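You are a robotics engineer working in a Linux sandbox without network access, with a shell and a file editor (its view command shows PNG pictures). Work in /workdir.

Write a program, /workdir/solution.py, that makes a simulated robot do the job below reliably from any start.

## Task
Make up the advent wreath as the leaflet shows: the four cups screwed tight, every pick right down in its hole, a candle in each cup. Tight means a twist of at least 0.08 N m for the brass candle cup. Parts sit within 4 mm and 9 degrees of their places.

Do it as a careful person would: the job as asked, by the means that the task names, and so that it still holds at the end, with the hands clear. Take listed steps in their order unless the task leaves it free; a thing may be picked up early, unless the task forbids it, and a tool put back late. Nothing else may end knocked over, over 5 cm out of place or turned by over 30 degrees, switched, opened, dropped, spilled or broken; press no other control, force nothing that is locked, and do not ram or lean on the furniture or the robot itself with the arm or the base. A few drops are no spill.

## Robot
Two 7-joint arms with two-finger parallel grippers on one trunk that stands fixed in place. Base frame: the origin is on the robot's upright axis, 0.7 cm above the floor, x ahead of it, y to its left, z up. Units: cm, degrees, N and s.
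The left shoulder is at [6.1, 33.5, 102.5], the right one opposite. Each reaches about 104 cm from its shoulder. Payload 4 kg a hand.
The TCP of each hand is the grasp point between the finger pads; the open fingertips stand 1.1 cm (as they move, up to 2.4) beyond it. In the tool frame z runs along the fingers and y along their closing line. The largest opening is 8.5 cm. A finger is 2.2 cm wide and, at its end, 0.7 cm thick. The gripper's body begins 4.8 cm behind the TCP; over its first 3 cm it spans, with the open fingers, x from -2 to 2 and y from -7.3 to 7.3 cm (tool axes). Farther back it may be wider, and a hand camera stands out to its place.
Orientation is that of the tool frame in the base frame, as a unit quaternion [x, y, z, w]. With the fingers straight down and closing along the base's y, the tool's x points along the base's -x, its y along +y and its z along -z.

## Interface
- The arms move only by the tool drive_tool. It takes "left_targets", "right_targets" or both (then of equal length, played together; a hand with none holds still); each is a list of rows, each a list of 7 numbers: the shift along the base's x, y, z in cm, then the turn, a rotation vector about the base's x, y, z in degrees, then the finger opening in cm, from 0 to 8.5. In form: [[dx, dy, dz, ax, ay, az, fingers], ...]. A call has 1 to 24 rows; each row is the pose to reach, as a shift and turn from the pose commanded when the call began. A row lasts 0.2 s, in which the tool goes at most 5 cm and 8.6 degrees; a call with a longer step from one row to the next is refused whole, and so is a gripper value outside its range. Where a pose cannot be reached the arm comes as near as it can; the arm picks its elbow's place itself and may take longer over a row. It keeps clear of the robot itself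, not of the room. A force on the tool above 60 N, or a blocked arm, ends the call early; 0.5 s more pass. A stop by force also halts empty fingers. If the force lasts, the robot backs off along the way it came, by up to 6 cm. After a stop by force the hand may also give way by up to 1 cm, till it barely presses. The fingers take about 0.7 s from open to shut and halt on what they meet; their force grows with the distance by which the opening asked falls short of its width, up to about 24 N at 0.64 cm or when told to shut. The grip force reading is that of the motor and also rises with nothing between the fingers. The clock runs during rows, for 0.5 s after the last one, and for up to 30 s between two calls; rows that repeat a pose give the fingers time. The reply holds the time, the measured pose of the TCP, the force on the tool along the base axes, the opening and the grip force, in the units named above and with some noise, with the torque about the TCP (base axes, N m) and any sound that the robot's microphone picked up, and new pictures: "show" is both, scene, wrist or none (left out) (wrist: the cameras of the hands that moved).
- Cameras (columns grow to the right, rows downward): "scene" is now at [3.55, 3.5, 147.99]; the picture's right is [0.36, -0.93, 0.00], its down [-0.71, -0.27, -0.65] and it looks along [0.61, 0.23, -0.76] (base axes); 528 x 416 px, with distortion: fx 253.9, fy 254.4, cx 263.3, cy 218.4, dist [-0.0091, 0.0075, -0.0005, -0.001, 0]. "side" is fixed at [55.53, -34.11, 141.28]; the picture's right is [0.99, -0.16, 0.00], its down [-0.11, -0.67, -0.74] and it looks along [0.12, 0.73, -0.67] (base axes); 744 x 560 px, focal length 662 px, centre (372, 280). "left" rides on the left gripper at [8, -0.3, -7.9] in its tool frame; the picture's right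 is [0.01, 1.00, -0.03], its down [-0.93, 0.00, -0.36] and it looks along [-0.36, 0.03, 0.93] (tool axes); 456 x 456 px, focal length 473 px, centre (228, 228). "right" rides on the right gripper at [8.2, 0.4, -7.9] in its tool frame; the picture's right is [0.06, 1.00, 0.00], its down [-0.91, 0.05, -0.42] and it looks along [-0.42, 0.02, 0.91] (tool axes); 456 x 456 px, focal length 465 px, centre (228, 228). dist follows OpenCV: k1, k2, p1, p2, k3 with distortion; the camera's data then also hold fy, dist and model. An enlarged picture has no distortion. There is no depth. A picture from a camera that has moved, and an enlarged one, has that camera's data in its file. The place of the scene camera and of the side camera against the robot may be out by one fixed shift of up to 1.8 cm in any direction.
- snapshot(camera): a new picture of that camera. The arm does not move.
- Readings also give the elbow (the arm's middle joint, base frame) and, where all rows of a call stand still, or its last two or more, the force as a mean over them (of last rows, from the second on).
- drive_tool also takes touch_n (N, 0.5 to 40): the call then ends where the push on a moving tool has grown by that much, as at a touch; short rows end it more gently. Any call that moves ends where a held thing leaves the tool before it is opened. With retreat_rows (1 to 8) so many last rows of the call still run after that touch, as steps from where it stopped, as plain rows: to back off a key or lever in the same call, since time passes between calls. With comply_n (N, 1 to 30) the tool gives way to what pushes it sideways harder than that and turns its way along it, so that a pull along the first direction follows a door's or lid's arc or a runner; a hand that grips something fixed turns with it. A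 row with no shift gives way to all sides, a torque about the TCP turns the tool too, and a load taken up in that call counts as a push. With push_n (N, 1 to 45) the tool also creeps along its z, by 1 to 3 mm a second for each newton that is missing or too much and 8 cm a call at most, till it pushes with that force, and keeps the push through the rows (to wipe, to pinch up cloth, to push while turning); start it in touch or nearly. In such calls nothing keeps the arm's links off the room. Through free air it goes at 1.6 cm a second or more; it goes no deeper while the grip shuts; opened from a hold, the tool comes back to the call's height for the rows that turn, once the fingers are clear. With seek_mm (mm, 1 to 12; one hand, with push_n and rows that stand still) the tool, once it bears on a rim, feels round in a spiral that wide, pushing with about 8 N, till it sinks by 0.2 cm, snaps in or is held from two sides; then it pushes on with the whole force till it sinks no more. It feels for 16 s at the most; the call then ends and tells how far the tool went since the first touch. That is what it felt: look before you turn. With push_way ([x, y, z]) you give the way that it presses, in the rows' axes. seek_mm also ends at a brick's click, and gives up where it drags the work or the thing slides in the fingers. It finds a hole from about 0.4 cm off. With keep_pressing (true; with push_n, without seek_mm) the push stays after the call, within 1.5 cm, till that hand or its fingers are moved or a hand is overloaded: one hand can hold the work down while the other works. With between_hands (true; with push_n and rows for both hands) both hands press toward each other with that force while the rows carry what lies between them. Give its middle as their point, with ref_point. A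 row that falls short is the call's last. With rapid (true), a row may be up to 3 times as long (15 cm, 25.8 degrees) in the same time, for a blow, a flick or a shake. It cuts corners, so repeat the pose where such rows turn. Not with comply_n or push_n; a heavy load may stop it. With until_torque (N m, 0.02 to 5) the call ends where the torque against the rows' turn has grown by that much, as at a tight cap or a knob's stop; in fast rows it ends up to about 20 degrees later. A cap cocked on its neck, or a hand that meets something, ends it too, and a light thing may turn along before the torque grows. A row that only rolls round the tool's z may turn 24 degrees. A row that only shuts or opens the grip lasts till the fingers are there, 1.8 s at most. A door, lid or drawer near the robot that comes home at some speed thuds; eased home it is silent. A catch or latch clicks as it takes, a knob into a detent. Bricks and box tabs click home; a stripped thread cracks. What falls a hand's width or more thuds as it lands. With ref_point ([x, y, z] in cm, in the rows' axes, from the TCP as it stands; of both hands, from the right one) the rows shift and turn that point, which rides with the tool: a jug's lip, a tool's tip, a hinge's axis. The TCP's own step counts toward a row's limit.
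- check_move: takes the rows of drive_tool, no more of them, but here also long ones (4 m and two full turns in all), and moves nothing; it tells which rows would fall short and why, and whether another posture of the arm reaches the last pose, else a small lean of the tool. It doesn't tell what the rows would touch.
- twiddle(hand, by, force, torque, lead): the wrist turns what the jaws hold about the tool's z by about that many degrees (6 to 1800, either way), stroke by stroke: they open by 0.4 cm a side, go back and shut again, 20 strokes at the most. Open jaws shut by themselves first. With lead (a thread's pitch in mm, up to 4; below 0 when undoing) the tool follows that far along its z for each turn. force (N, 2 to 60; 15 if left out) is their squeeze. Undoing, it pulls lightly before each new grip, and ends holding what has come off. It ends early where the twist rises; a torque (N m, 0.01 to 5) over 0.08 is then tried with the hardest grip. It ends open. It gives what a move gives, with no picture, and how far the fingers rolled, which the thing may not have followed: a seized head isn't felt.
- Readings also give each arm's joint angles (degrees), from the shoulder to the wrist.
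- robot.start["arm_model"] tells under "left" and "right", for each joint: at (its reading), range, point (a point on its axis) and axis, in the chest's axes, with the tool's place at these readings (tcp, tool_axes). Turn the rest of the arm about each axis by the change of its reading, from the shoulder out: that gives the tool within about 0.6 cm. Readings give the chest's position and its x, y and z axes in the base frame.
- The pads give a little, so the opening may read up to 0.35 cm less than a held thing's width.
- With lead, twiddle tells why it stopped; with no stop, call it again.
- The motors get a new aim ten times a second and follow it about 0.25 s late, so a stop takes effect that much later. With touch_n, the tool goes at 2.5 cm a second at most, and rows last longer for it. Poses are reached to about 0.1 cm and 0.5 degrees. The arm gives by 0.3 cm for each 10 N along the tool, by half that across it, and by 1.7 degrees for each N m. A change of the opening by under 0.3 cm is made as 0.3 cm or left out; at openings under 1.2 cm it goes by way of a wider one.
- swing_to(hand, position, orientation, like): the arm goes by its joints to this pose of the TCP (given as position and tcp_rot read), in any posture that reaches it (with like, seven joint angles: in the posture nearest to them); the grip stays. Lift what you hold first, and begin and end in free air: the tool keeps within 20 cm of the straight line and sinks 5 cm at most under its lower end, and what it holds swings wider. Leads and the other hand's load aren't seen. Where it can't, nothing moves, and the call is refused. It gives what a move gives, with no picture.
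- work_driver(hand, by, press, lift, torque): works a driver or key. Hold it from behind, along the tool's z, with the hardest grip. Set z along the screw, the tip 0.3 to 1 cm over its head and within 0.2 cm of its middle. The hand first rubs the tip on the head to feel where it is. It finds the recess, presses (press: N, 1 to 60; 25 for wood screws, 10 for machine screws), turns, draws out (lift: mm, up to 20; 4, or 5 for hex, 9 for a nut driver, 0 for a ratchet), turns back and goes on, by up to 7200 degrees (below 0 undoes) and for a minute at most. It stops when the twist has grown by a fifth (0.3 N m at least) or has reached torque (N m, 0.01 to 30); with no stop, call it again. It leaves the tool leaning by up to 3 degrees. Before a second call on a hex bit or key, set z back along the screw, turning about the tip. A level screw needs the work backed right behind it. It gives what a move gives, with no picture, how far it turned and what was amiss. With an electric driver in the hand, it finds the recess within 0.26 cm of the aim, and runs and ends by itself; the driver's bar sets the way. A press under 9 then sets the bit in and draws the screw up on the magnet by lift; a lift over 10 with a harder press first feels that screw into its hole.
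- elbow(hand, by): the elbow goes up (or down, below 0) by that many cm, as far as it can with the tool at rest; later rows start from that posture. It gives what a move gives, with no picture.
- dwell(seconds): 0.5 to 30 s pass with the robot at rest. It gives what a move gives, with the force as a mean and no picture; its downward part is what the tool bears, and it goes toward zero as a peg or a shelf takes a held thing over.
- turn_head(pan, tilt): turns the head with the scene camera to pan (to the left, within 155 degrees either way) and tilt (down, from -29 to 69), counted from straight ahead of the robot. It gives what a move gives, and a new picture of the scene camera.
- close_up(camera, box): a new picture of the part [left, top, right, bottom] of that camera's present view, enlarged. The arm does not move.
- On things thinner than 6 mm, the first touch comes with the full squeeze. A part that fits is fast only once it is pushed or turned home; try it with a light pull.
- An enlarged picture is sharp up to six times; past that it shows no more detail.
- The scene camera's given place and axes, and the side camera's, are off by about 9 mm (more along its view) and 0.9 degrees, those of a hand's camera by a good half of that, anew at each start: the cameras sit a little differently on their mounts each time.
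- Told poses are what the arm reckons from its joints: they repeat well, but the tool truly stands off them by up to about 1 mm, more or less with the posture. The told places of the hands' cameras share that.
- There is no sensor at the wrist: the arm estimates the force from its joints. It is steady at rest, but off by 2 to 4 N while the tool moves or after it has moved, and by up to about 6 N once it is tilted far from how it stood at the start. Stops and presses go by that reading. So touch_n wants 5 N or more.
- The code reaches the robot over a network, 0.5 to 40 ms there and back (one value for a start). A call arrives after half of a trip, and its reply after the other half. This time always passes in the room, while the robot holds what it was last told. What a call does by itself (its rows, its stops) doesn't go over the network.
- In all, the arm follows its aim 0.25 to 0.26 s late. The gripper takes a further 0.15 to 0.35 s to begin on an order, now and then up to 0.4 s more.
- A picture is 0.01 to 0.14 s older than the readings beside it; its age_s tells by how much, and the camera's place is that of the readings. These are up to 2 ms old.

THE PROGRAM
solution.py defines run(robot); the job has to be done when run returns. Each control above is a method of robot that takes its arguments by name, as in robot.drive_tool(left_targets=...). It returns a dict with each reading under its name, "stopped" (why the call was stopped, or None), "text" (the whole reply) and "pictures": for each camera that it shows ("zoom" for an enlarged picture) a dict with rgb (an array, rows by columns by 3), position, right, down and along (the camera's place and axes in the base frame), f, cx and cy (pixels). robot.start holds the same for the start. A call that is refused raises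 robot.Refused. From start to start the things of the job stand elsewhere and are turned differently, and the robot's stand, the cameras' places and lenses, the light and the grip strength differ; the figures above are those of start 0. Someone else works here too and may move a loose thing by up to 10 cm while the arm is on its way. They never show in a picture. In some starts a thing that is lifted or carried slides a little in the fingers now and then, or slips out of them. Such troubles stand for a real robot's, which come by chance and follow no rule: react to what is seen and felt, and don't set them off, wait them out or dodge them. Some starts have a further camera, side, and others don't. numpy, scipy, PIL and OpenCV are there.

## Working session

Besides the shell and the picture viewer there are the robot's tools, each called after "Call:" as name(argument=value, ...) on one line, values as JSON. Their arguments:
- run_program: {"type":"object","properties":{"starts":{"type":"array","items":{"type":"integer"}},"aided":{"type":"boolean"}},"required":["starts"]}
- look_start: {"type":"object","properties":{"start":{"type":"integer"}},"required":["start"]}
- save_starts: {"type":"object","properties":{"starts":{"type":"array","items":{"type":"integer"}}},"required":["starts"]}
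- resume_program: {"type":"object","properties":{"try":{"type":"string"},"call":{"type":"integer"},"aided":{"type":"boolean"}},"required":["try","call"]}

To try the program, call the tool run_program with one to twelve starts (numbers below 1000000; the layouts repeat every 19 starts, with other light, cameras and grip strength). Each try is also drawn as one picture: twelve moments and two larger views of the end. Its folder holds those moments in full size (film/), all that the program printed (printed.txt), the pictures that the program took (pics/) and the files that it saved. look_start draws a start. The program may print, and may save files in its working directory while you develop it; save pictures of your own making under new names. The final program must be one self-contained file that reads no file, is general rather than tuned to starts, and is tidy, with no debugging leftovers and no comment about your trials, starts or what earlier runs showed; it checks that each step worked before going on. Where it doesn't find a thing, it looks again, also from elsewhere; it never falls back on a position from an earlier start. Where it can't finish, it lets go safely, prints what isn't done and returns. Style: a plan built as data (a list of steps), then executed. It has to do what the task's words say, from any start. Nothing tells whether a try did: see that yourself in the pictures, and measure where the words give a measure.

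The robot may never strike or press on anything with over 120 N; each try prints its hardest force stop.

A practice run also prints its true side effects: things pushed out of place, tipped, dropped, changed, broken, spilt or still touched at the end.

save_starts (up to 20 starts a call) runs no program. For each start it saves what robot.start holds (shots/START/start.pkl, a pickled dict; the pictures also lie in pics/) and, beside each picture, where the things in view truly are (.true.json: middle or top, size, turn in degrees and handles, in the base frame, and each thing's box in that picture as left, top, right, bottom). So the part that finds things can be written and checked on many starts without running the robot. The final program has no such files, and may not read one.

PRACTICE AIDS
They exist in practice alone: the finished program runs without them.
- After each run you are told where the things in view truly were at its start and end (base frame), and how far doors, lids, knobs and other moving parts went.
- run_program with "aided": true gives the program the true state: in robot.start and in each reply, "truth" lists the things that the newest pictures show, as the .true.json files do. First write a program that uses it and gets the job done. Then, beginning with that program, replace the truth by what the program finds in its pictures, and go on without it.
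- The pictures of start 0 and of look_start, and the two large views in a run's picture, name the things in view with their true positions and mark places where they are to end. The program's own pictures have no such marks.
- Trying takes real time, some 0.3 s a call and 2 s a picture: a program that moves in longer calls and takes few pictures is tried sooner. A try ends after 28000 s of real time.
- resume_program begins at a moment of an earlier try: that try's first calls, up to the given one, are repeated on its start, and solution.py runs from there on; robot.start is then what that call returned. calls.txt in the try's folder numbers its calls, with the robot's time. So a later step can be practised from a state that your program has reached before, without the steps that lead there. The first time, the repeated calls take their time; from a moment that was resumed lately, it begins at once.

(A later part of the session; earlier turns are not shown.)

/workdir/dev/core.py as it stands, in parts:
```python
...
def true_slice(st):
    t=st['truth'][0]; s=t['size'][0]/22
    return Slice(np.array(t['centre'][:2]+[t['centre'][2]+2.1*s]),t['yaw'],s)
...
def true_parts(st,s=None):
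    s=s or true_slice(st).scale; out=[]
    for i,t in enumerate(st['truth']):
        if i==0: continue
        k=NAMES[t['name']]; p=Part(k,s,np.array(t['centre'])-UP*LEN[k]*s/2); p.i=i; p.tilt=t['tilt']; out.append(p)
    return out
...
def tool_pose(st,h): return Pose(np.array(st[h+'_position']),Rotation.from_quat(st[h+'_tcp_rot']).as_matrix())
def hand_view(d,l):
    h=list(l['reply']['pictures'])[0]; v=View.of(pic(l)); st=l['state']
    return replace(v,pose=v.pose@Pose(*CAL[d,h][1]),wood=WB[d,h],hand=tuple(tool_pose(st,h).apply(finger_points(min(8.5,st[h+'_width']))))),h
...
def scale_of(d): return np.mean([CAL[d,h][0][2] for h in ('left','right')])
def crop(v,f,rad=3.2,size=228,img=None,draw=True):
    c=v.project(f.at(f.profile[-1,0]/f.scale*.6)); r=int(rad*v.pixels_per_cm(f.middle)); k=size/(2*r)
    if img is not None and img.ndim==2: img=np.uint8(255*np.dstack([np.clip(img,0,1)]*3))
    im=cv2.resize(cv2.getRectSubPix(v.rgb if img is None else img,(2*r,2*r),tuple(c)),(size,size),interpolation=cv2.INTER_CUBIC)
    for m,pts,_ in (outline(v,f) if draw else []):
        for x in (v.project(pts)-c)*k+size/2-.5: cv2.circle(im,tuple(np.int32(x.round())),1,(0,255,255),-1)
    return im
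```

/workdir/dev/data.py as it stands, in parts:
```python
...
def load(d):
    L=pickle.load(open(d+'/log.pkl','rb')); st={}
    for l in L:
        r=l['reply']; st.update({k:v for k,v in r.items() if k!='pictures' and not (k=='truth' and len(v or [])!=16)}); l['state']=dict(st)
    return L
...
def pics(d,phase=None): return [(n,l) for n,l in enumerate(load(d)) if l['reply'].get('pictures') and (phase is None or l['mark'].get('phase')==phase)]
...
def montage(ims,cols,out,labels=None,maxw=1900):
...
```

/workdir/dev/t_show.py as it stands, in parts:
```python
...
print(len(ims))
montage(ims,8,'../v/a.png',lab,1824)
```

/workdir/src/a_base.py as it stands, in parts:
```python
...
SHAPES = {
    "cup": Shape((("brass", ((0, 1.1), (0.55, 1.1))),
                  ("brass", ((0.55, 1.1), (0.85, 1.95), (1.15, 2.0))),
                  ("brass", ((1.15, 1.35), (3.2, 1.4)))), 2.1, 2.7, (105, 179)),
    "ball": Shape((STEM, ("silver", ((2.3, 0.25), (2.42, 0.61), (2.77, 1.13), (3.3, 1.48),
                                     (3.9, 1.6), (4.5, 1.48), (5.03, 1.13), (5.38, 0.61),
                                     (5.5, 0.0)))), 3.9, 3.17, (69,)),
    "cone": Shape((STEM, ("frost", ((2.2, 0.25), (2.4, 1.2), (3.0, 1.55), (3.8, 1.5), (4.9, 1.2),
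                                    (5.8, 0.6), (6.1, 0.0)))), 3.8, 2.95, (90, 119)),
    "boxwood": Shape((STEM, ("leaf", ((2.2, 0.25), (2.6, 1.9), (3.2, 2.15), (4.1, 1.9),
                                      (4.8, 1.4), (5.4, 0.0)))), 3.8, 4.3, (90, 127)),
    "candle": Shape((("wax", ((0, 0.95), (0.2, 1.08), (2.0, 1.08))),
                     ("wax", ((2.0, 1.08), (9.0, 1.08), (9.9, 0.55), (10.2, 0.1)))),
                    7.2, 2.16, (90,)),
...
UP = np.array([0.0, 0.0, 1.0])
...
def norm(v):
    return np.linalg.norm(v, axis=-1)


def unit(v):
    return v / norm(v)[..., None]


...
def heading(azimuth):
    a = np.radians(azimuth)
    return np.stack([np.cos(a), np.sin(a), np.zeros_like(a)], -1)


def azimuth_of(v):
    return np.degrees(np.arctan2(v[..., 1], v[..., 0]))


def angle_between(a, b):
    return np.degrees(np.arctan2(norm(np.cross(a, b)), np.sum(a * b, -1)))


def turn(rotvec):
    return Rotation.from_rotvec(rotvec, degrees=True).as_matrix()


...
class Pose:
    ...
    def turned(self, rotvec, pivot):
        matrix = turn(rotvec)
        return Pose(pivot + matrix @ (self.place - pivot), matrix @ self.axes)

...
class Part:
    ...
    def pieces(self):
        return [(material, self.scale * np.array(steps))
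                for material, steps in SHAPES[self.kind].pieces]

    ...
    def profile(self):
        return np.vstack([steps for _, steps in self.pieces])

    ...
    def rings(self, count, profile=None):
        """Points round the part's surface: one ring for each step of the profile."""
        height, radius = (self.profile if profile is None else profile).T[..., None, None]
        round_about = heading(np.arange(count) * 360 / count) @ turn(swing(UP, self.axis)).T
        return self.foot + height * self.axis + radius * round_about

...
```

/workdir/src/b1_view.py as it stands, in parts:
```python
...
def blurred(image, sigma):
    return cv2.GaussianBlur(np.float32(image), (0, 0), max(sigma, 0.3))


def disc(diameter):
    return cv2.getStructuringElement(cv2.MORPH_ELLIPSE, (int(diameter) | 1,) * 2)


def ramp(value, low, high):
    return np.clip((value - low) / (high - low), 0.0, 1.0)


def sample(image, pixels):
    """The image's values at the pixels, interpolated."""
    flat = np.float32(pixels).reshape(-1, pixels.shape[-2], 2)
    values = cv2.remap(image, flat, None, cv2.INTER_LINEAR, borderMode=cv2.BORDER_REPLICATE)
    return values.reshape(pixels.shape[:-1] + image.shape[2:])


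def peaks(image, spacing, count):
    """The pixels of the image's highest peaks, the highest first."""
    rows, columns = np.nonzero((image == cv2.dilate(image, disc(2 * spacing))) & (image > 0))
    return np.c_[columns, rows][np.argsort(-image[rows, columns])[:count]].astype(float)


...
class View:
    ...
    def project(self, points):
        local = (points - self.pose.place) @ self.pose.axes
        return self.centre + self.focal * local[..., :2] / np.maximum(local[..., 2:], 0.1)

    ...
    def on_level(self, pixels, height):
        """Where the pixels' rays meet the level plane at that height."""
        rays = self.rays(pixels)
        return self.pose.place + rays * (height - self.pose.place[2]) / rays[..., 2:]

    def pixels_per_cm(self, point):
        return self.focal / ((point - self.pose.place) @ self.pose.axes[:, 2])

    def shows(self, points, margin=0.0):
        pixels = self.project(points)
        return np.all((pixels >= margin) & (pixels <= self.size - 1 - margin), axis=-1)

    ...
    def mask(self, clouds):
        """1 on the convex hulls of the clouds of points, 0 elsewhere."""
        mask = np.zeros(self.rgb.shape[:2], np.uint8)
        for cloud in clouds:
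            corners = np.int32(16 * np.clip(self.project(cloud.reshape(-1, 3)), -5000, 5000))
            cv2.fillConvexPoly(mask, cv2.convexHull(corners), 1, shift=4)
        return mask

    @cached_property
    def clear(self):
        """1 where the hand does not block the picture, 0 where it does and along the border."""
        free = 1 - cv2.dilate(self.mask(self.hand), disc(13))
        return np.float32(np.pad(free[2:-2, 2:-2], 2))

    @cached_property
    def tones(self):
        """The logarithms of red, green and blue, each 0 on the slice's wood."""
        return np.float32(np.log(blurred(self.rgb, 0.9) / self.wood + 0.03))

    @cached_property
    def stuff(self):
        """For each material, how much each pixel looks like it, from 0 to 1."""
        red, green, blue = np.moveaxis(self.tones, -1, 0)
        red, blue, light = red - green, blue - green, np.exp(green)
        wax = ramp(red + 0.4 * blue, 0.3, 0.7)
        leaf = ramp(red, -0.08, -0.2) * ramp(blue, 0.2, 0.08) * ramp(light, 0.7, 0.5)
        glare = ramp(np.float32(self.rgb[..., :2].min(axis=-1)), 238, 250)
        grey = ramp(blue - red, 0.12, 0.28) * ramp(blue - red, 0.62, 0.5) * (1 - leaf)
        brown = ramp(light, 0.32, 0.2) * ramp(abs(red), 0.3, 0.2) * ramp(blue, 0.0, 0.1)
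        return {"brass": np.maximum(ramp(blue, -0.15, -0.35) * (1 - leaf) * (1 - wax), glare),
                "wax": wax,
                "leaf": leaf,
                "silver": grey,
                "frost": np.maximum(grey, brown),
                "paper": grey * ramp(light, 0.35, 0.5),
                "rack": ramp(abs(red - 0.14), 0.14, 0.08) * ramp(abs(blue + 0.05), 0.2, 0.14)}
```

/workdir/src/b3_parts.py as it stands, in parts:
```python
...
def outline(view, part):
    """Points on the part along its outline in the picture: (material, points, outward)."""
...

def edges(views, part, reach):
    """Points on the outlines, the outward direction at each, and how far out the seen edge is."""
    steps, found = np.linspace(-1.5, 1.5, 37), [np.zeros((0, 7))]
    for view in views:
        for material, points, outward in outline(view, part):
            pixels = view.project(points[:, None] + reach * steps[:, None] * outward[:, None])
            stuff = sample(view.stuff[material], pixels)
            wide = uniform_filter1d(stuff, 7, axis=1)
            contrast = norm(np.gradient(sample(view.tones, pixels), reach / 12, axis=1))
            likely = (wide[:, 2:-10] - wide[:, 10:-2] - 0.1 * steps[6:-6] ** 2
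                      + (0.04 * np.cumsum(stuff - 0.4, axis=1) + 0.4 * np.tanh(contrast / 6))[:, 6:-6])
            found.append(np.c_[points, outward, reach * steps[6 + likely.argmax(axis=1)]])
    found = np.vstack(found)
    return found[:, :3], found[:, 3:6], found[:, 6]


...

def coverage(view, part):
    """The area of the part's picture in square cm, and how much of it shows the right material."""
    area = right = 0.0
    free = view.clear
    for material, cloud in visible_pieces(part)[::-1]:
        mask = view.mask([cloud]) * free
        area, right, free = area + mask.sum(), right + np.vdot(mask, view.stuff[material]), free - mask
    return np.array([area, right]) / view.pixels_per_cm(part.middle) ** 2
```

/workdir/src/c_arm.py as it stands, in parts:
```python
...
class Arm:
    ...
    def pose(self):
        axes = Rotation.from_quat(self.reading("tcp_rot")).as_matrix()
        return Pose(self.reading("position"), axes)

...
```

```bash
cd /workdir && python3 - <<'E'
s=open('src/b1_view.py').read()
s=s.replace('''    @cached_property
    def stuff(self):''','''    @cached_property
    def grain(self):
        """The direction across the edge at each pixel, as a vector of twice that angle."""
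        down, right = np.gradient(self.tones, axis=(0, 1))
        power = blurred((right ** 2 + down ** 2).sum(axis=-1), 1.0)
        doubled = blurred(np.stack([right ** 2 - down ** 2, 2 * right * down], 2).sum(axis=-1), 1.0)
        return doubled / (power + 3 * np.median(power) + 1e-6)[..., None]

    @cached_property
    def stuff(self):''')
open('src/b1_view.py','w').write(s)
s=open('src/b3_parts.py').read()
a=s.index('def edges('); b=s.index('def coverage(')
s=s[:a]+'''def match(view, material, points, outward, width):
    """How much the picture looks like that material's edge at each of the points, up to 2."""
    on = view.project(points)
    step = view.project(points + width * outward) - on
    across, down = np.moveaxis(unit(step), -1, 0)
    grain, stuff = sample(view.grain, on), view.stuff[material]
    return (grain[..., 0] * (across ** 2 - down ** 2) + grain[..., 1] * 2 * across * down
            + KS.get(material,1)*(sample(stuff, on - step) - sample(stuff, on + step)))

KS={'silver':.3}
def fitted(part, views, height_play, lean_play):
    """The part, moved till its outlines match the pictures."""
    tries = np.random.default_rng(0).normal(size=(100, 6))
    tries = np.vstack([tries, -tries])
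    for reach in (0.6, 0.4, 0.25, 0.15, 0.1, 0.06):
        shifts = reach * tries[:, :3] * [1, 1, height_play]
        leans = reach * lean_play * np.cross(tries[:, 3:], part.axis)
        scores = np.zeros(len(tries))
        for view in views:
            for material, points, outward in outline(view, part):
                moved = (points - part.middle) @ turn(-leans) + part.middle + shifts[:, None]
                scores += match(view, material, moved, outward, 0.1 + 0.7 * reach).sum(axis=1)
        best = np.argsort(-scores)[:4]
        shift, lean = shifts[best].mean(axis=0), leans[best].mean(axis=0)
        part = part.moved(Pose(shift, np.eye(3)).turned(lean, part.middle + shift))
    return part


def support(view, part):
    matches = [match(view, *piece, 0.2) for piece in outline(view, part)]
    return np.concatenate(matches + [[0]]).mean()


'''+s[b:]
open('src/b3_parts.py','w').write(s)
E
cd dev && cat > t_fit.py <<'E'
from core import *
import time
rng=np.random.default_rng(0); R={}; bad=[]; t0=0; cnt=0
if len(sys.argv)>2: exec(sys.argv[2])
for d in ALL:
    s=scale_of(d)
    for ph in ('look','pre'):
      for n,l in pics(d,ph):
        p=true_parts(l['state'],s)[l['mark']['part']-1]
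        if len(sys.argv)>1 and p.kind not in sys.argv[1]: continue
        v,h=hand_view(d,l)
        if p.tilt>3 or not v.shows(p.middle,20) or (ph=='pre' and load(d)[n-1]['name']=='dwell'): continue
        v.stuff,v.grain,v.clear; t=time.time()
        q=replace(p,foot=p.foot+np.r_[rng.normal(0,.4,2),0]); f=fitted(q,[v],0,0); cnt+=1; t0+=time.time()-t
        e=f.foot-p.foot; a,r=coverage(v,f)
        ax=unit(tool_pose(l['state'],h).axes[:,1]); ax=np.array([np.cross(UP,ax),ax])
        R.setdefault((p.kind,ph),[]).append([*(ax@e),norm(e),support(v,f),r/a])
        bad.append((norm(e),d,n,v,f))
print(t0/cnt)
for k,r in sorted(R.items()):
    r=np.array(r); print(k,len(r),'mean',r[:,:2].mean(0),'sd',r[:,:2].std(0),'err',np.percentile(r[:,2],[50,90,100]),'sup',np.percentile(r[:,3],[0,10,50]),'fill',np.percentile(r[:,4],[0,10,50]))
bad.sort(key=lambda b:-b[0]); ims=[];lab=[]
for e,d,n,v,f in bad[:12]:
    ims+=[crop(v,f),crop(v,f,img=v.stuff[f.pieces[-1][0]])]; lab+=[f'{d.split("start")[1]} {n} {e:.2f}','']
montage(ims,8,'../v/a.png',lab,1824)
E
python3 t_fit.py; for k in 0 .15 .6 1; do python3 t_fit.py ball "KS['silver']=$k"; done
```

```text
0.00892538825670878
('ball', 'look') 30 mean [-0.02 -0.03] sd [0.06 0.05] err [0.07 0.14 0.17] sup [0.73 0.76 0.88] fill [0.54 0.59 0.64]
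('ball', 'pre') 10 mean [ 0.03 -0.04] sd [0.04 0.06] err [0.07 0.14 0.19] sup [0.7  0.78 0.92] fill [0.6  0.63 0.64]
('boxwood', 'look') 60 mean [-0.01 -0.01] sd [0.07 0.07] err [0.08 0.15 0.21] sup [0.89 1.03 1.11] fill [0.7  0.73 0.75]
('boxwood', 'pre') 10 mean [ 0.14 -0.06] sd [0.15 0.11] err [0.18 0.33 0.4 ] sup [0.79 0.79 0.93] fill [0.67 0.71 0.73]
('candle', 'look') 44 mean [-0.04  0.  ] sd [0.07 0.08] err [0.09 0.17 0.23] sup [1.73 1.79 1.85] fill [0.91 0.95 0.97]
('candle', 'pre') 10 mean [-0.57 -0.07] sd [0.18 0.1 ] err [0.65 0.74 0.9 ] sup [1.34 1.49 1.55] fill [0.91 0.91 0.95]
('cone', 'look') 30 mean [-0.01 -0.  ] sd [0.06 0.05] err [0.06 0.12 0.18] sup [1.27 1.34 1.39] fill [0.9  0.93 0.96]
('cone', 'pre') 10 mean [ 0.03 -0.07] sd [0.08 0.06] err [0.09 0.19 0.19] sup [1.15 1.22 1.35] fill [0.76 0.79 0.9 ]
('cup', 'look') 45 mean [-0.01  0.01] sd [0.06 0.05] err [0.06 0.12 0.19] sup [1.05 1.28 1.79] fill [0.16 0.31 0.82]
('cup', 'pre') 15 mean [ 0.03 -0.05] sd [0.04 0.06] err [0.05 0.16 0.18] sup [1.84 1.86 1.91] fill [0.94 0.94 0.97]
0.008564168214797973
('ball', 'look') 30 mean [-0.   -0.01] sd [0.05 0.04] err [0.06 0.09 0.18] sup [0.68 0.72 0.83] fill [0.56 0.59 0.64]
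('ball', 'pre') 10 mean [ 0.02 -0.04] sd [0.05 0.07] err [0.06 0.14 0.19] sup [0.59 0.69 0.81] fill [0.6  0.63 0.64]
0.008229678869247437
('ball', 'look') 30 mean [-0.01 -0.02] sd [0.05 0.05] err [0.06 0.11 0.15] sup [0.71 0.74 0.86] fill [0.55 0.59 0.64]
('ball', 'pre') 10 mean [ 0.03 -0.04] sd [0.04 0.06] err [0.06 0.14 0.2 ] sup [0.65 0.74 0.86] fill [0.6  0.63 0.64]
0.008201384544372558
('ball', 'look') 30 mean [-0.04 -0.02] sd [0.07 0.06] err [0.09 0.17 0.21] sup [0.76 0.8  0.91] fill [0.55 0.59 0.64]
('ball', 'pre') 10 mean [ 0.04 -0.04] sd [0.04 0.07] err [0.07 0.16 0.19] sup [0.8  0.86 1.02] fill [0.6  0.62 0.64]
0.008415579795837402
('ball', 'look') 30 mean [-0.05 -0.03] sd [0.08 0.07] err [0.1  0.19 0.22] sup [0.78 0.84 0.99] fill [0.56 0.59 0.64]
('ball', 'pre') 10 mean [ 0.06 -0.04] sd [0.04 0.06] err [0.08 0.17 0.18] sup [0.95 0.95 1.14] fill [0.6  0.62 0.64]
```

```bash
cd /workdir/dev && cat > t_prof.py <<'E'
from core import *
# carve: mean material over oblique views on the plane through the axis
acc={}
H=np.arange(-.5,12.5,.05); Rr=np.arange(0,3,.05)
for d in ALL:
    s=scale_of(d)
    for n,l in pics(d):
        if l['name']!='snapshot' or l['args']['camera']=='scene' or l['mark'].get('phase') not in('pre','cal','dropped','gripped','survey'): continue
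        v=None
        for p in true_parts(l['state'],s):
            if p.tilt>1 or (l['mark']['phase']=='gripped' and p.i==l['mark']['part']): continue
            v=v or hand_view(d,l)[0]; ray=unit(p.middle-v.pose.place); ang=angle_between(ray,-UP)
            if ang<27 or not v.shows(p.rings(8),8).all() or sample(v.clear,v.project(p.rings(8))).min()<1: continue
            m=v.stuff[p.pieces[-1][0]]
            if p.kind=='boxwood': m=np.maximum(m,v.stuff['wax'])
            az=azimuth_of(ray)
            vals=[sample(m,v.project(p.foot+s*(H[:,None,None]*UP+Rr[None,:,None]*heading(az+a)))) for a in range(0,360,30)]
            acc.setdefault((p.kind,int(ang>42)),[]).append(vals)
ims=[]
for k in ('cup','cone','boxwood','candle'):
    m=np.min([np.mean(acc[kk],0).min(0) for kk in acc if kk[0]==k and len(acc[kk])>5],0); print(k,[len(acc[kk]) for kk in acc if kk[0]==k])
    im=cv2.resize(np.uint8(255*np.dstack([m]*3)),None,fx=3,fy=3)
    pr=Part(k,1,np.zeros(3)).profile; cv2.polylines(im,[np.int32(np.c_[pr[:,1]*60,(pr[:,0]+.5)*60])],0,(255,0,0))
    for z in range(13): im[int((z+.5)*60)-1,-20:]=(0,255,0)
    ims.append(im[::-1].copy())
montage(ims,4,'../v/a.png')
E
python3 t_prof.py
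```

```text
cup [64, 26]
cone [35, 50]
boxwood [88, 29]
candle [21, 3]
```

View /workdir/v/a.png

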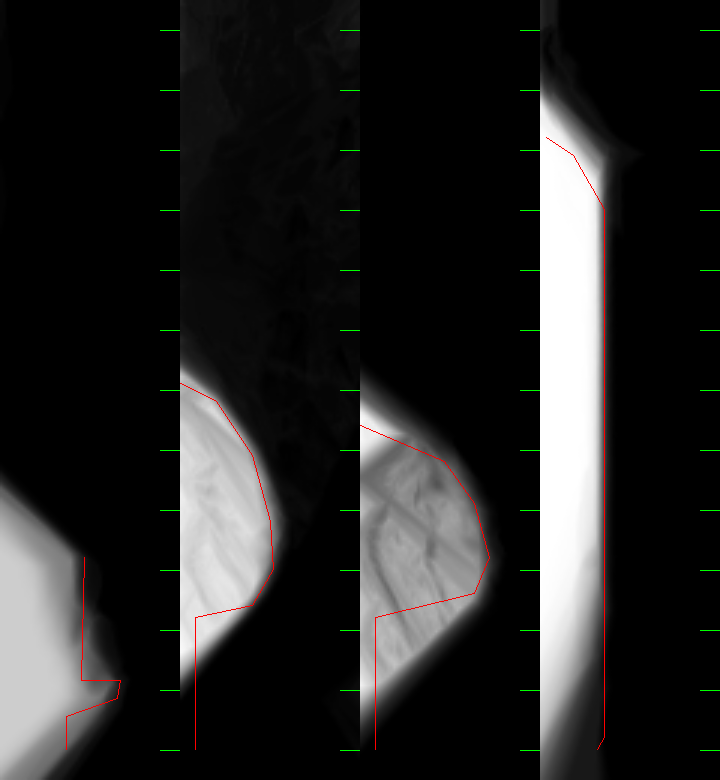

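```bash
cd /workdir && python3 - <<'E'
s=open('src/a_base.py').read()
s=s.replace('((2.0, 1.08), (9.0, 1.08), (9.9, 0.55), (10.2, 0.1))','((2.0, 1.08), (9.8, 1.08), (10.6, 0.6), (11.0, 0.1))')
s=s.replace('''((2.2, 0.25), (2.6, 1.9), (3.2, 2.15), (4.1, 1.9),
                                      (4.8, 1.4), (5.4, 0.0))''','''((2.2, 0.25), (2.6, 1.9), (3.1, 2.2), (3.9, 2.1),
                                      (4.9, 1.45), (5.4, 0.4))''')
s=s.replace('(3.0, 1.55), (3.8, 1.5), (4.9, 1.2)','(3.0, 1.55), (3.7, 1.62), (4.9, 1.2)')
open('src/a_base.py','w').write(s)
s=open('src/b1_view.py').read()
a=s.index('        wax = ramp(')
s=s[:a]+'''        wax = ramp(red + 0.4 * blue, 0.3, 0.7)
        leaf = ramp(red, -0.08, -0.2) * ramp(blue, 0.2, 0.08) * ramp(light, 0.7, 0.5)
        yellow = ramp(blue, -0.15, -0.35) * (1 - leaf) * (1 - wax)
        glare = np.maximum(ramp(np.float32(self.rgb[..., :2].min(axis=-1)), 238, 250),
                           ramp(light, 1.25, 1.4) * ramp(blue - red, 0.35, 0.25))
        grey = ramp(blue - red, 0.12, 0.28) * ramp(blue - red, 0.62, 0.5) * (1 - leaf)
        brown = ramp(light, 0.4, 0.28) * ramp(abs(blue - red - 0.15), 0.22, 0.14) * (1 - leaf)
        return {"brass": np.maximum(yellow, glare),
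                "wax": wax,
                "leaf": leaf,
                "silver": grey,
                "frost": np.maximum(grey, brown),
                "brown": brown,
                "paper": grey * ramp(light, 0.35, 0.5),
                "rack": ramp(abs(red - 0.14), 0.14, 0.08) * ramp(abs(blue + 0.05), 0.2, 0.14)}

'''
open('src/b1_view.py','w').write(s)
E
cat > src/b3_parts.py <<'E'
# ---------------------------------------------------------------- seeing the parts
def pieces_in_view(view, part):
    """Each piece's material and surface, nearest first; an upright part's lowest is hidden."""
    pieces = [(material, part.rings(32, steps).reshape(-1, 3))
              for material, steps in part.pieces[int(part.upright):]]
    return pieces[::-1] if (view.pose.place - part.middle) @ part.axis > 0 else pieces


def outline(view, part):
    """The part's edges in the picture, piece by piece: (material, points, outward directions)."""
    nearer = []
    for material, cloud in pieces_in_view(view, part):
        order = cv2.convexHull(np.float32(view.project(cloud)), returnPoints=False).ravel()
        corners = cloud[np.r_[order, order[0]]] - view.pose.place
        sides = unit(np.cross(corners[1:], corners[:-1]))
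        lengths = np.r_[0, np.cumsum(norm(np.diff(unit(corners), axis=0)) * norm(corners[1:]))]
        at = np.arange(0.05, lengths[-1], 0.2)
        rays = np.stack([np.interp(at, lengths, values) for values in corners.T], -1)
        shown = sample(view.clear, view.project(rays + view.pose.place)) > 0.9
        for other in nearer:
            shown &= (rays @ other.T).max(axis=1) > 0.03
        nearer.append(sides)
        if shown.any():
            outward = sides[np.searchsorted(lengths, at[shown]) - 1]
            yield material, rays[shown] + view.pose.place, outward


def match(view, material, points, outward, width):
    """How much the picture looks like an edge of that material at each point, up to 2.

    Silver mirrors its surroundings at its rim, so its colour counts for little."""
    on = view.project(points)
    step = view.project(points + width * outward) - on
    right, down = np.moveaxis(unit(step), -1, 0)
    grain, stuff = sample(view.grain, on), view.stuff[material]
    change = sample(stuff, on - step) - sample(stuff, on + step)
    return (grain[..., 0] * (right ** 2 - down ** 2) + grain[..., 1] * 2 * right * down
            + change * (0.2 if material == "silver" else 1.0))


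def fitted(part, views, rise=0.0, lean=0.0, reaches=(0.6, 0.4, 0.25, 0.15, 0.1, 0.06)):
    """The part, moved till its edges match the pictures.

    For each cm that it may shift, it may rise by so many cm and lean by so many degrees."""
    for reach in reaches:
        shifts = reach * SCATTER[:, :3] * [1, 1, rise]
        leans = reach * lean * np.cross(SCATTER[:, 3:], part.axis)
        scores = -1e-3 * norm(SCATTER)
        for view in views:
            for material, points, outward in outline(view, part):
                moved = (points - part.middle) @ turn(-leans) + part.middle + shifts[:, None]
                scores += match(view, material, moved, outward, 0.1 + 0.7 * reach).sum(axis=1)
        best = np.argsort(-scores)[:4]
        shift, tilt = shifts[best].mean(axis=0), leans[best].mean(axis=0)
        part = part.moved(Pose(shift, np.eye(3)).turned(tilt, part.middle + shift))
    return part

SCATTER = np.random.default_rng(0).normal(size=(100, 6))
SCATTER = np.vstack([SCATTER, -SCATTER])


def coverage(view, part):
    """The area of the part's picture in square cm, and how much of it shows the right material."""
    free, sums = view.clear > 0, np.zeros(2)
    for material, cloud in pieces_in_view(view, part):
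        mask = free & (view.mask([cloud]) > 0)
        sums += np.count_nonzero(mask), view.stuff[material][mask].sum()
        free &= ~mask
    return sums / view.pixels_per_cm(part.middle) ** 2


def edge_support(view, part):
    """The length of the part's edges in the picture in cm, and the sum of their match."""
    matches = np.concatenate([match(view, *piece, 0.2) for piece in outline(view, part)] + [[0]])
    return 0.2 * np.array([len(matches), matches.sum()])


def roundness(view, radius):
    """How well a circle of so many pixels round each pixel follows the picture's edges."""
    down, right = np.mgrid[-int(radius) - 3:int(radius) + 4, -int(radius) - 3:int(radius) + 4]
    ring = ramp(abs(np.hypot(right, down) / radius - 0.95), 0.12, 0.0)
    doubled = 2 * np.arctan2(down, right)
    return sum(cv2.filter2D(view.grain[..., i] * view.clear, -1, ring * wave(doubled) / ring.sum())
               for i, wave in enumerate((np.cos, np.sin)))


def blobs(view, part):
    """The pixels at which a part like this one, about as far away, may be."""
    radius = part.profile[:, 1].max() * view.pixels_per_cm(part.middle)
    stuff = view.stuff[part.pieces[-1][0]] * view.clear
    amount = blurred(stuff, 0.4 * radius)
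    likeness = amount - cv2.blur(stuff, (int(5 * radius),) * 2) + roundness(view, radius)
    return peaks(np.where((amount > 0.4) & (likeness > 0.55), likeness, 0), radius, 10)

E
cd dev && cat > t_det.py <<'E'
from core import *
import time
R={}; FP=[]; MISS=[]; TP=[]; t0=time.time(); cnt=0
for d in ALL:
    s=scale_of(d); P0=true_parts(load(d)[0]['state'],s)
    mean=lambda k:np.mean([p.foot for p in P0 if p.kind==k],0)
    back=unit(np.cross(mean('candle')-mean('boxwood'),UP))
    for n,l in pics(d,'survey')+pics(d,'check')[::6]+pics(d,'look')[::2]:
        v,h=hand_view(d,l); T=true_slice(l['state']); P=true_parts(l['state'],s); cnt+=1
        for p in P: p.c=np.array(l['state']['truth'][p.i]['centre'])
        for kind in SHAPES:
            gh=SHAPES[kind].grip_height*s; base=T.table_height+(0 if kind=='cup' else .6*s)
            found=[]
            for px in blobs(v,Part(kind,s,v.on_level(v.centre,base+gh)-gh*UP)):
                c=v.on_level(px,T.centre[2]+gh+{'cup':0,'candle':1.2}.get(kind,-2)*s)
                if norm((c-T.centre)[:2])>T.radius: c=v.on_level(px,base+gh)
                f=fitted(Part(kind,s,c-gh*UP),[v]); a,r=coverage(v,f); L,m=edge_support(v,f)
                br=v.stuff['brown'][v.mask([f.middle+1.2*s*heading(np.arange(0,360,20.))])>0].mean()
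                same=[p for p in P if p.kind==kind or {p.kind,kind}=={'ball','cone'}]
                q=min(same,key=lambda p:norm(v.project(p.middle if p.tilt<10 else p.c)-v.project(f.middle)))
                e=norm(v.project(q.middle if q.tilt<10 else q.c)-v.project(f.middle))/v.pixels_per_cm(f.middle)
                rec=(d,n,v,f,a,r/max(a,1e-6),m/L,br)
                if e<(1 if q.tilt<10 else 5 if kind=='candle' else 2): found.append(q); R.setdefault((kind,q.kind,bool(q.tilt<10)),[]).append(rec[4:])
                elif (v.on_level(px,T.table_height)-T.centre)@back<17: FP.append(rec)
            for p in P:
                if p.kind==kind and p not in found and v.shows(p.rings(8),2).all() and sample(v.clear,v.project(p.rings(8))).min()>.5: MISS.append((d,n,v,p,0,0,0,0))
print((time.time()-t0)/cnt,cnt)
for k,r in sorted(R.items()):
    r=np.array(r); print(k,len(r),*[(nm,np.percentile(r[:,i],[1,5,50,95,99]).round(2).tolist()) for i,nm in ((1,'fill'),(2,'sup'),(3,'brown'))])
print('miss',len(MISS),'fp',{k:sum(f[3].kind==k for f in FP) for k in SHAPES})
ims=[];lab=[]
show=MISS[:24]
for k in SHAPES: show+=sorted([f for f in FP if f[3].kind==k and not(k=='cup' and f[6]>1.1)],key=lambda f:-f[5]*f[6])[:12]
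for d,n,v,f,a,fi,su,br in show:
    ims+=[crop(v,f,4,156)]; lab+=[f'{d.split("start")[1]} {n} {f.kind[:3]} {fi:.2f} {su:.2f}']
montage(ims,12,'../v/a.png',lab,1900)
E
python3 t_det.py 2>&1 | grep -v Warn
```

```text
  br=v.stuff['brown'][v.mask([f.middle+1.2*s*heading(np.arange(0,360,20.))])>0].mean()
  ret = ret.dtype.type(ret / rcount)
0.40172511386120413 254
('ball', 'ball', False) 30 ('fill', [0.42, 0.44, 0.56, 0.77, 0.82]) ('sup', [0.39, 0.45, 0.65, 0.76, 0.81]) ('brown', [0.0, 0.0, 0.02, 0.08, 0.1])
('ball', 'ball', True) 208 ('fill', [0.45, 0.55, 0.65, 0.76, 0.8]) ('sup', [0.42, 0.45, 0.74, 0.89, 0.92]) ('brown', [0.0, 0.01, 0.04, 0.09, 0.11])
('ball', 'cone', False) 28 ('fill', [0.31, 0.46, 0.75, 0.94, 0.95]) ('sup', [0.28, 0.3, 0.44, 0.81, 0.83]) ('brown', [0.0, 0.01, 0.12, 0.55, 0.65])
('ball', 'cone', True) 174 ('fill', [0.49, 0.68, 0.84, 0.92, 0.93]) ('sup', [0.53, 0.61, 0.74, 0.86, 0.88]) ('brown', [0.21, 0.25, 0.47, 0.68, 0.73])
('boxwood', 'boxwood', False) 31 ('fill', [0.58, 0.59, 0.76, 0.85, 0.93]) ('sup', [0.6, 0.67, 0.93, 1.16, 1.26]) ('brown', [0.0, 0.0, 0.0, 0.01, 0.01])
('boxwood', 'boxwood', True) 246 ('fill', [0.55, 0.58, 0.68, 0.86, 0.91]) ('sup', [0.86, 0.94, 1.26, 1.44, 1.47]) ('brown', [nan, nan, nan, nan, nan])
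('candle', 'candle', False) 37 ('fill', [0.31, 0.36, 0.63, 0.94, 0.95]) ('sup', [0.07, 0.07, 0.49, 1.56, 1.61]) ('brown', [nan, nan, nan, nan, nan])
('candle', 'candle', True) 394 ('fill', [0.56, 0.64, 0.85, 0.93, 0.95]) ('sup', [0.76, 1.21, 1.57, 1.78, 1.88]) ('brown', [nan, nan, nan, nan, nan])
('cone', 'ball', False) 29 ('fill', [0.42, 0.43, 0.55, 0.83, 0.84]) ('sup', [0.54, 0.62, 0.81, 1.03, 1.14]) ('brown', [0.0, 0.0, 0.02, 0.08, 0.1])
('cone', 'ball', True) 209 ('fill', [0.5, 0.57, 0.67, 0.8, 0.84]) ('sup', [0.59, 0.66, 1.04, 1.3, 1.41]) ('brown', [nan, nan, nan, nan, nan])
('cone', 'cone', False) 30 ('fill', [0.62, 0.69, 0.84, 0.96, 0.97]) ('sup', [0.52, 0.6, 0.78, 1.47, 1.51]) ('brown', [0.0, 0.01, 0.12, 0.55, 0.65])
('cone', 'cone', True) 175 ('fill', [0.9, 0.91, 0.96, 0.97, 0.98]) ('sup', [1.21, 1.31, 1.46, 1.58, 1.62]) ('brown', [0.21, 0.25, 0.49, 0.7, 0.74])
('cup', 'cup', False) 21 ('fill', [0.58, 0.59, 0.77, 0.98, 0.99]) ('sup', [0.6, 0.69, 0.93, 1.44, 1.46]) ('brown', [0.0, 0.0, 0.0, 0.01, 0.01])
('cup', 'cup', True) 351 ('fill', [0.42, 0.56, 0.93, 0.99, 1.0]) ('sup', [0.8, 0.97, 1.43, 1.59, 1.65]) ('brown', [nan, nan, nan, nan, nan])
miss 2 fp {'cup': 108, 'ball': 826, 'cone': 823, 'boxwood': 0, 'candle': 11}
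```

View /workdir/v/a.png

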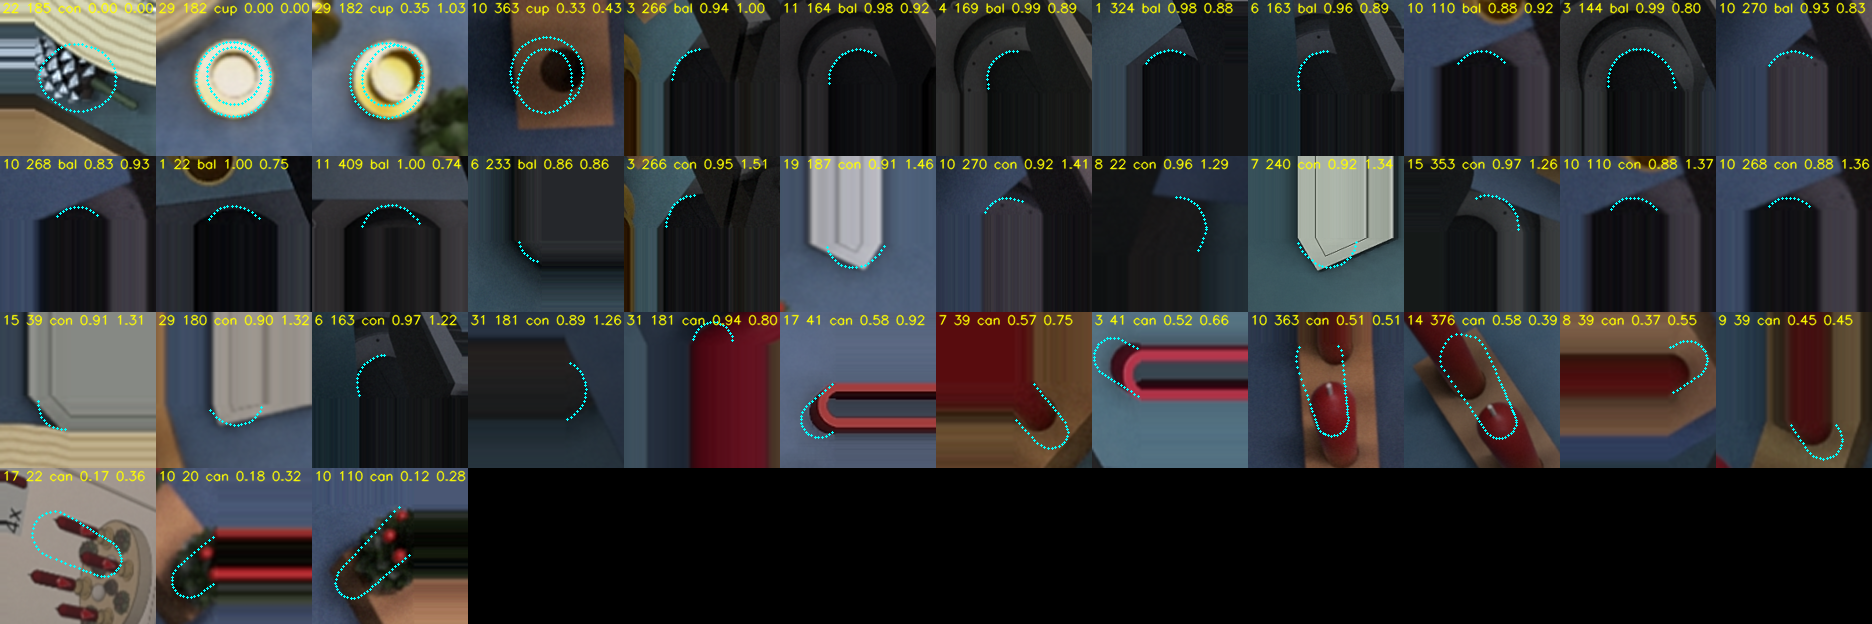

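```bash
cd /workdir && python3 - <<'E'
s=open('src/b1_view.py').read()
a=s.index('        glare = np.max'); b=s.index('        grey = ramp')
s=s[:a]+'''        glare = ramp(light, 1.05, 1.2) * ramp(np.hypot(red, blue), 0.05, 0.09)
'''+s[b:]
open('src/b1_view.py','w').write(s)
s=open('dev/t_det.py').read()
s=s.replace("                br=v.stuff['brown'][v.mask([f.middle+1.2*s*heading(np.arange(0,360,20.))])>0].mean()\n","""                if sample(v.clear,v.project(f.rings(8,f.pieces[-1][1]))).mean()<.85: continue
                core=v.mask([f.middle+1.2*s*heading(np.arange(0,360,20.))])>0; br=v.stuff['brown'][core].mean()
                Lb=v.tones[...,2]; spark=np.percentile(cv2.morphologyEx(Lb,cv2.MORPH_TOPHAT,disc(1.0*v.pixels_per_cm(f.middle)))[core],97) if kind in('ball','cone') else 0
                top=np.percentile(Lb[core],98)
""").replace("m/L,br)","m/L,br,spark,top)").replace("(3,'brown'))","(4,'spark'),(5,'top'))").replace("p,0,0,0,0)","p,0,0,0,0,0,0)").replace("su,br in","su,br,sp,top in").replace("{fi:.2f} {su:.2f}","{fi:.1f} {su:.1f} {sp:.1f} {top:.1f}").replace(' {f.kind[:3]}','').replace('[1,5,50,95,99]','[0,2,10,50]').replace(' {n}','')
s=s.replace("key=lambda f:-f[5]*f[6])[:12]","key=lambda f:-f[5]*f[6]*(min(f[8],.6)*np.exp(min(f[9],0)) if k in('ball','cone') else 1))[:12]")
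open('dev/t_det.py','w').write(s)
E
cd dev; python3 t_det.py 2>&1 | grep -v Warn
```

```text
0.43465332158907194 254
('ball', 'ball', False) 28 ('fill', [0.41, 0.42, 0.45, 0.56]) ('sup', [0.38, 0.4, 0.5, 0.65]) ('spark', [0.61, 0.62, 0.7, 0.83]) ('top', [0.37, 0.37, 0.42, 0.54])
('ball', 'ball', True) 192 ('fill', [0.51, 0.54, 0.58, 0.65]) ('sup', [0.38, 0.42, 0.48, 0.74]) ('spark', [0.53, 0.64, 0.77, 0.9]) ('top', [0.28, 0.3, 0.36, 0.48])
('ball', 'cone', False) 24 ('fill', [0.27, 0.38, 0.6, 0.76]) ('sup', [0.27, 0.28, 0.31, 0.43]) ('spark', [0.63, 0.65, 0.71, 1.06]) ('top', [-0.56, -0.49, -0.23, 0.21])
('ball', 'cone', True) 162 ('fill', [0.62, 0.7, 0.76, 0.85]) ('sup', [0.52, 0.54, 0.64, 0.74]) ('spark', [0.4, 0.46, 0.62, 0.94]) ('top', [-0.52, -0.45, -0.29, -0.12])
('boxwood', 'boxwood', False) 24 ('fill', [0.58, 0.58, 0.63, 0.76]) ('sup', [0.59, 0.6, 0.74, 0.94]) ('spark', [0.0, 0.0, 0.0, 0.0]) ('top', [-1.08, -0.97, -0.75, -0.54])
('boxwood', 'boxwood', True) 200 ('fill', [0.54, 0.56, 0.59, 0.67]) ('sup', [0.82, 0.92, 1.06, 1.27]) ('spark', [0.0, 0.0, 0.0, 0.0]) ('top', [-1.85, -1.65, -1.49, -1.23])
('candle', 'candle', False) 30 ('fill', [0.3, 0.32, 0.38, 0.6]) ('sup', [0.07, 0.07, 0.1, 0.47]) ('spark', [0.0, 0.0, 0.0, 0.0]) ('top', [-0.96, -0.91, -0.76, -0.49])
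('candle', 'candle', True) 299 ('fill', [0.58, 0.61, 0.7, 0.83]) ('sup', [0.92, 1.24, 1.32, 1.57]) ('spark', [0.0, 0.0, 0.0, 0.0]) ('top', [-1.35, -1.24, -1.15, -0.77])
('cone', 'ball', False) 26 ('fill', [0.42, 0.43, 0.44, 0.54]) ('sup', [0.51, 0.56, 0.63, 0.81]) ('spark', [0.63, 0.63, 0.69, 0.85]) ('top', [0.37, 0.38, 0.42, 0.54])
('cone', 'ball', True) 187 ('fill', [0.52, 0.55, 0.59, 0.67]) ('sup', [0.55, 0.6, 0.68, 1.01]) ('spark', [0.56, 0.63, 0.76, 0.89]) ('top', [0.26, 0.3, 0.35, 0.48])
('cone', 'cone', False) 23 ('fill', [0.73, 0.74, 0.76, 0.84]) ('sup', [0.5, 0.53, 0.63, 0.77]) ('spark', [0.7, 0.71, 0.82, 1.39]) ('top', [-0.43, -0.36, -0.11, 0.25])
('cone', 'cone', True) 157 ('fill', [0.89, 0.91, 0.93, 0.96]) ('sup', [1.2, 1.23, 1.34, 1.46]) ('spark', [0.4, 0.45, 0.62, 0.93]) ('top', [-0.61, -0.47, -0.31, -0.12])
('cup', 'cup', False) 19 ('fill', [0.59, 0.6, 0.6, 0.77]) ('sup', [0.58, 0.62, 0.69, 0.93]) ('spark', [0.0, 0.0, 0.0, 0.0]) ('top', [-1.4, -1.21, -0.86, 0.1])
('cup', 'cup', True) 309 ('fill', [0.41, 0.55, 0.82, 0.95]) ('sup', [0.53, 0.87, 1.16, 1.44]) ('spark', [0.0, 0.0, 0.0, 0.0]) ('top', [-1.41, -1.19, -0.92, -0.04])
miss 1 fp {'cup': 78, 'ball': 584, 'cone': 559, 'boxwood': 0, 'candle': 2}
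```

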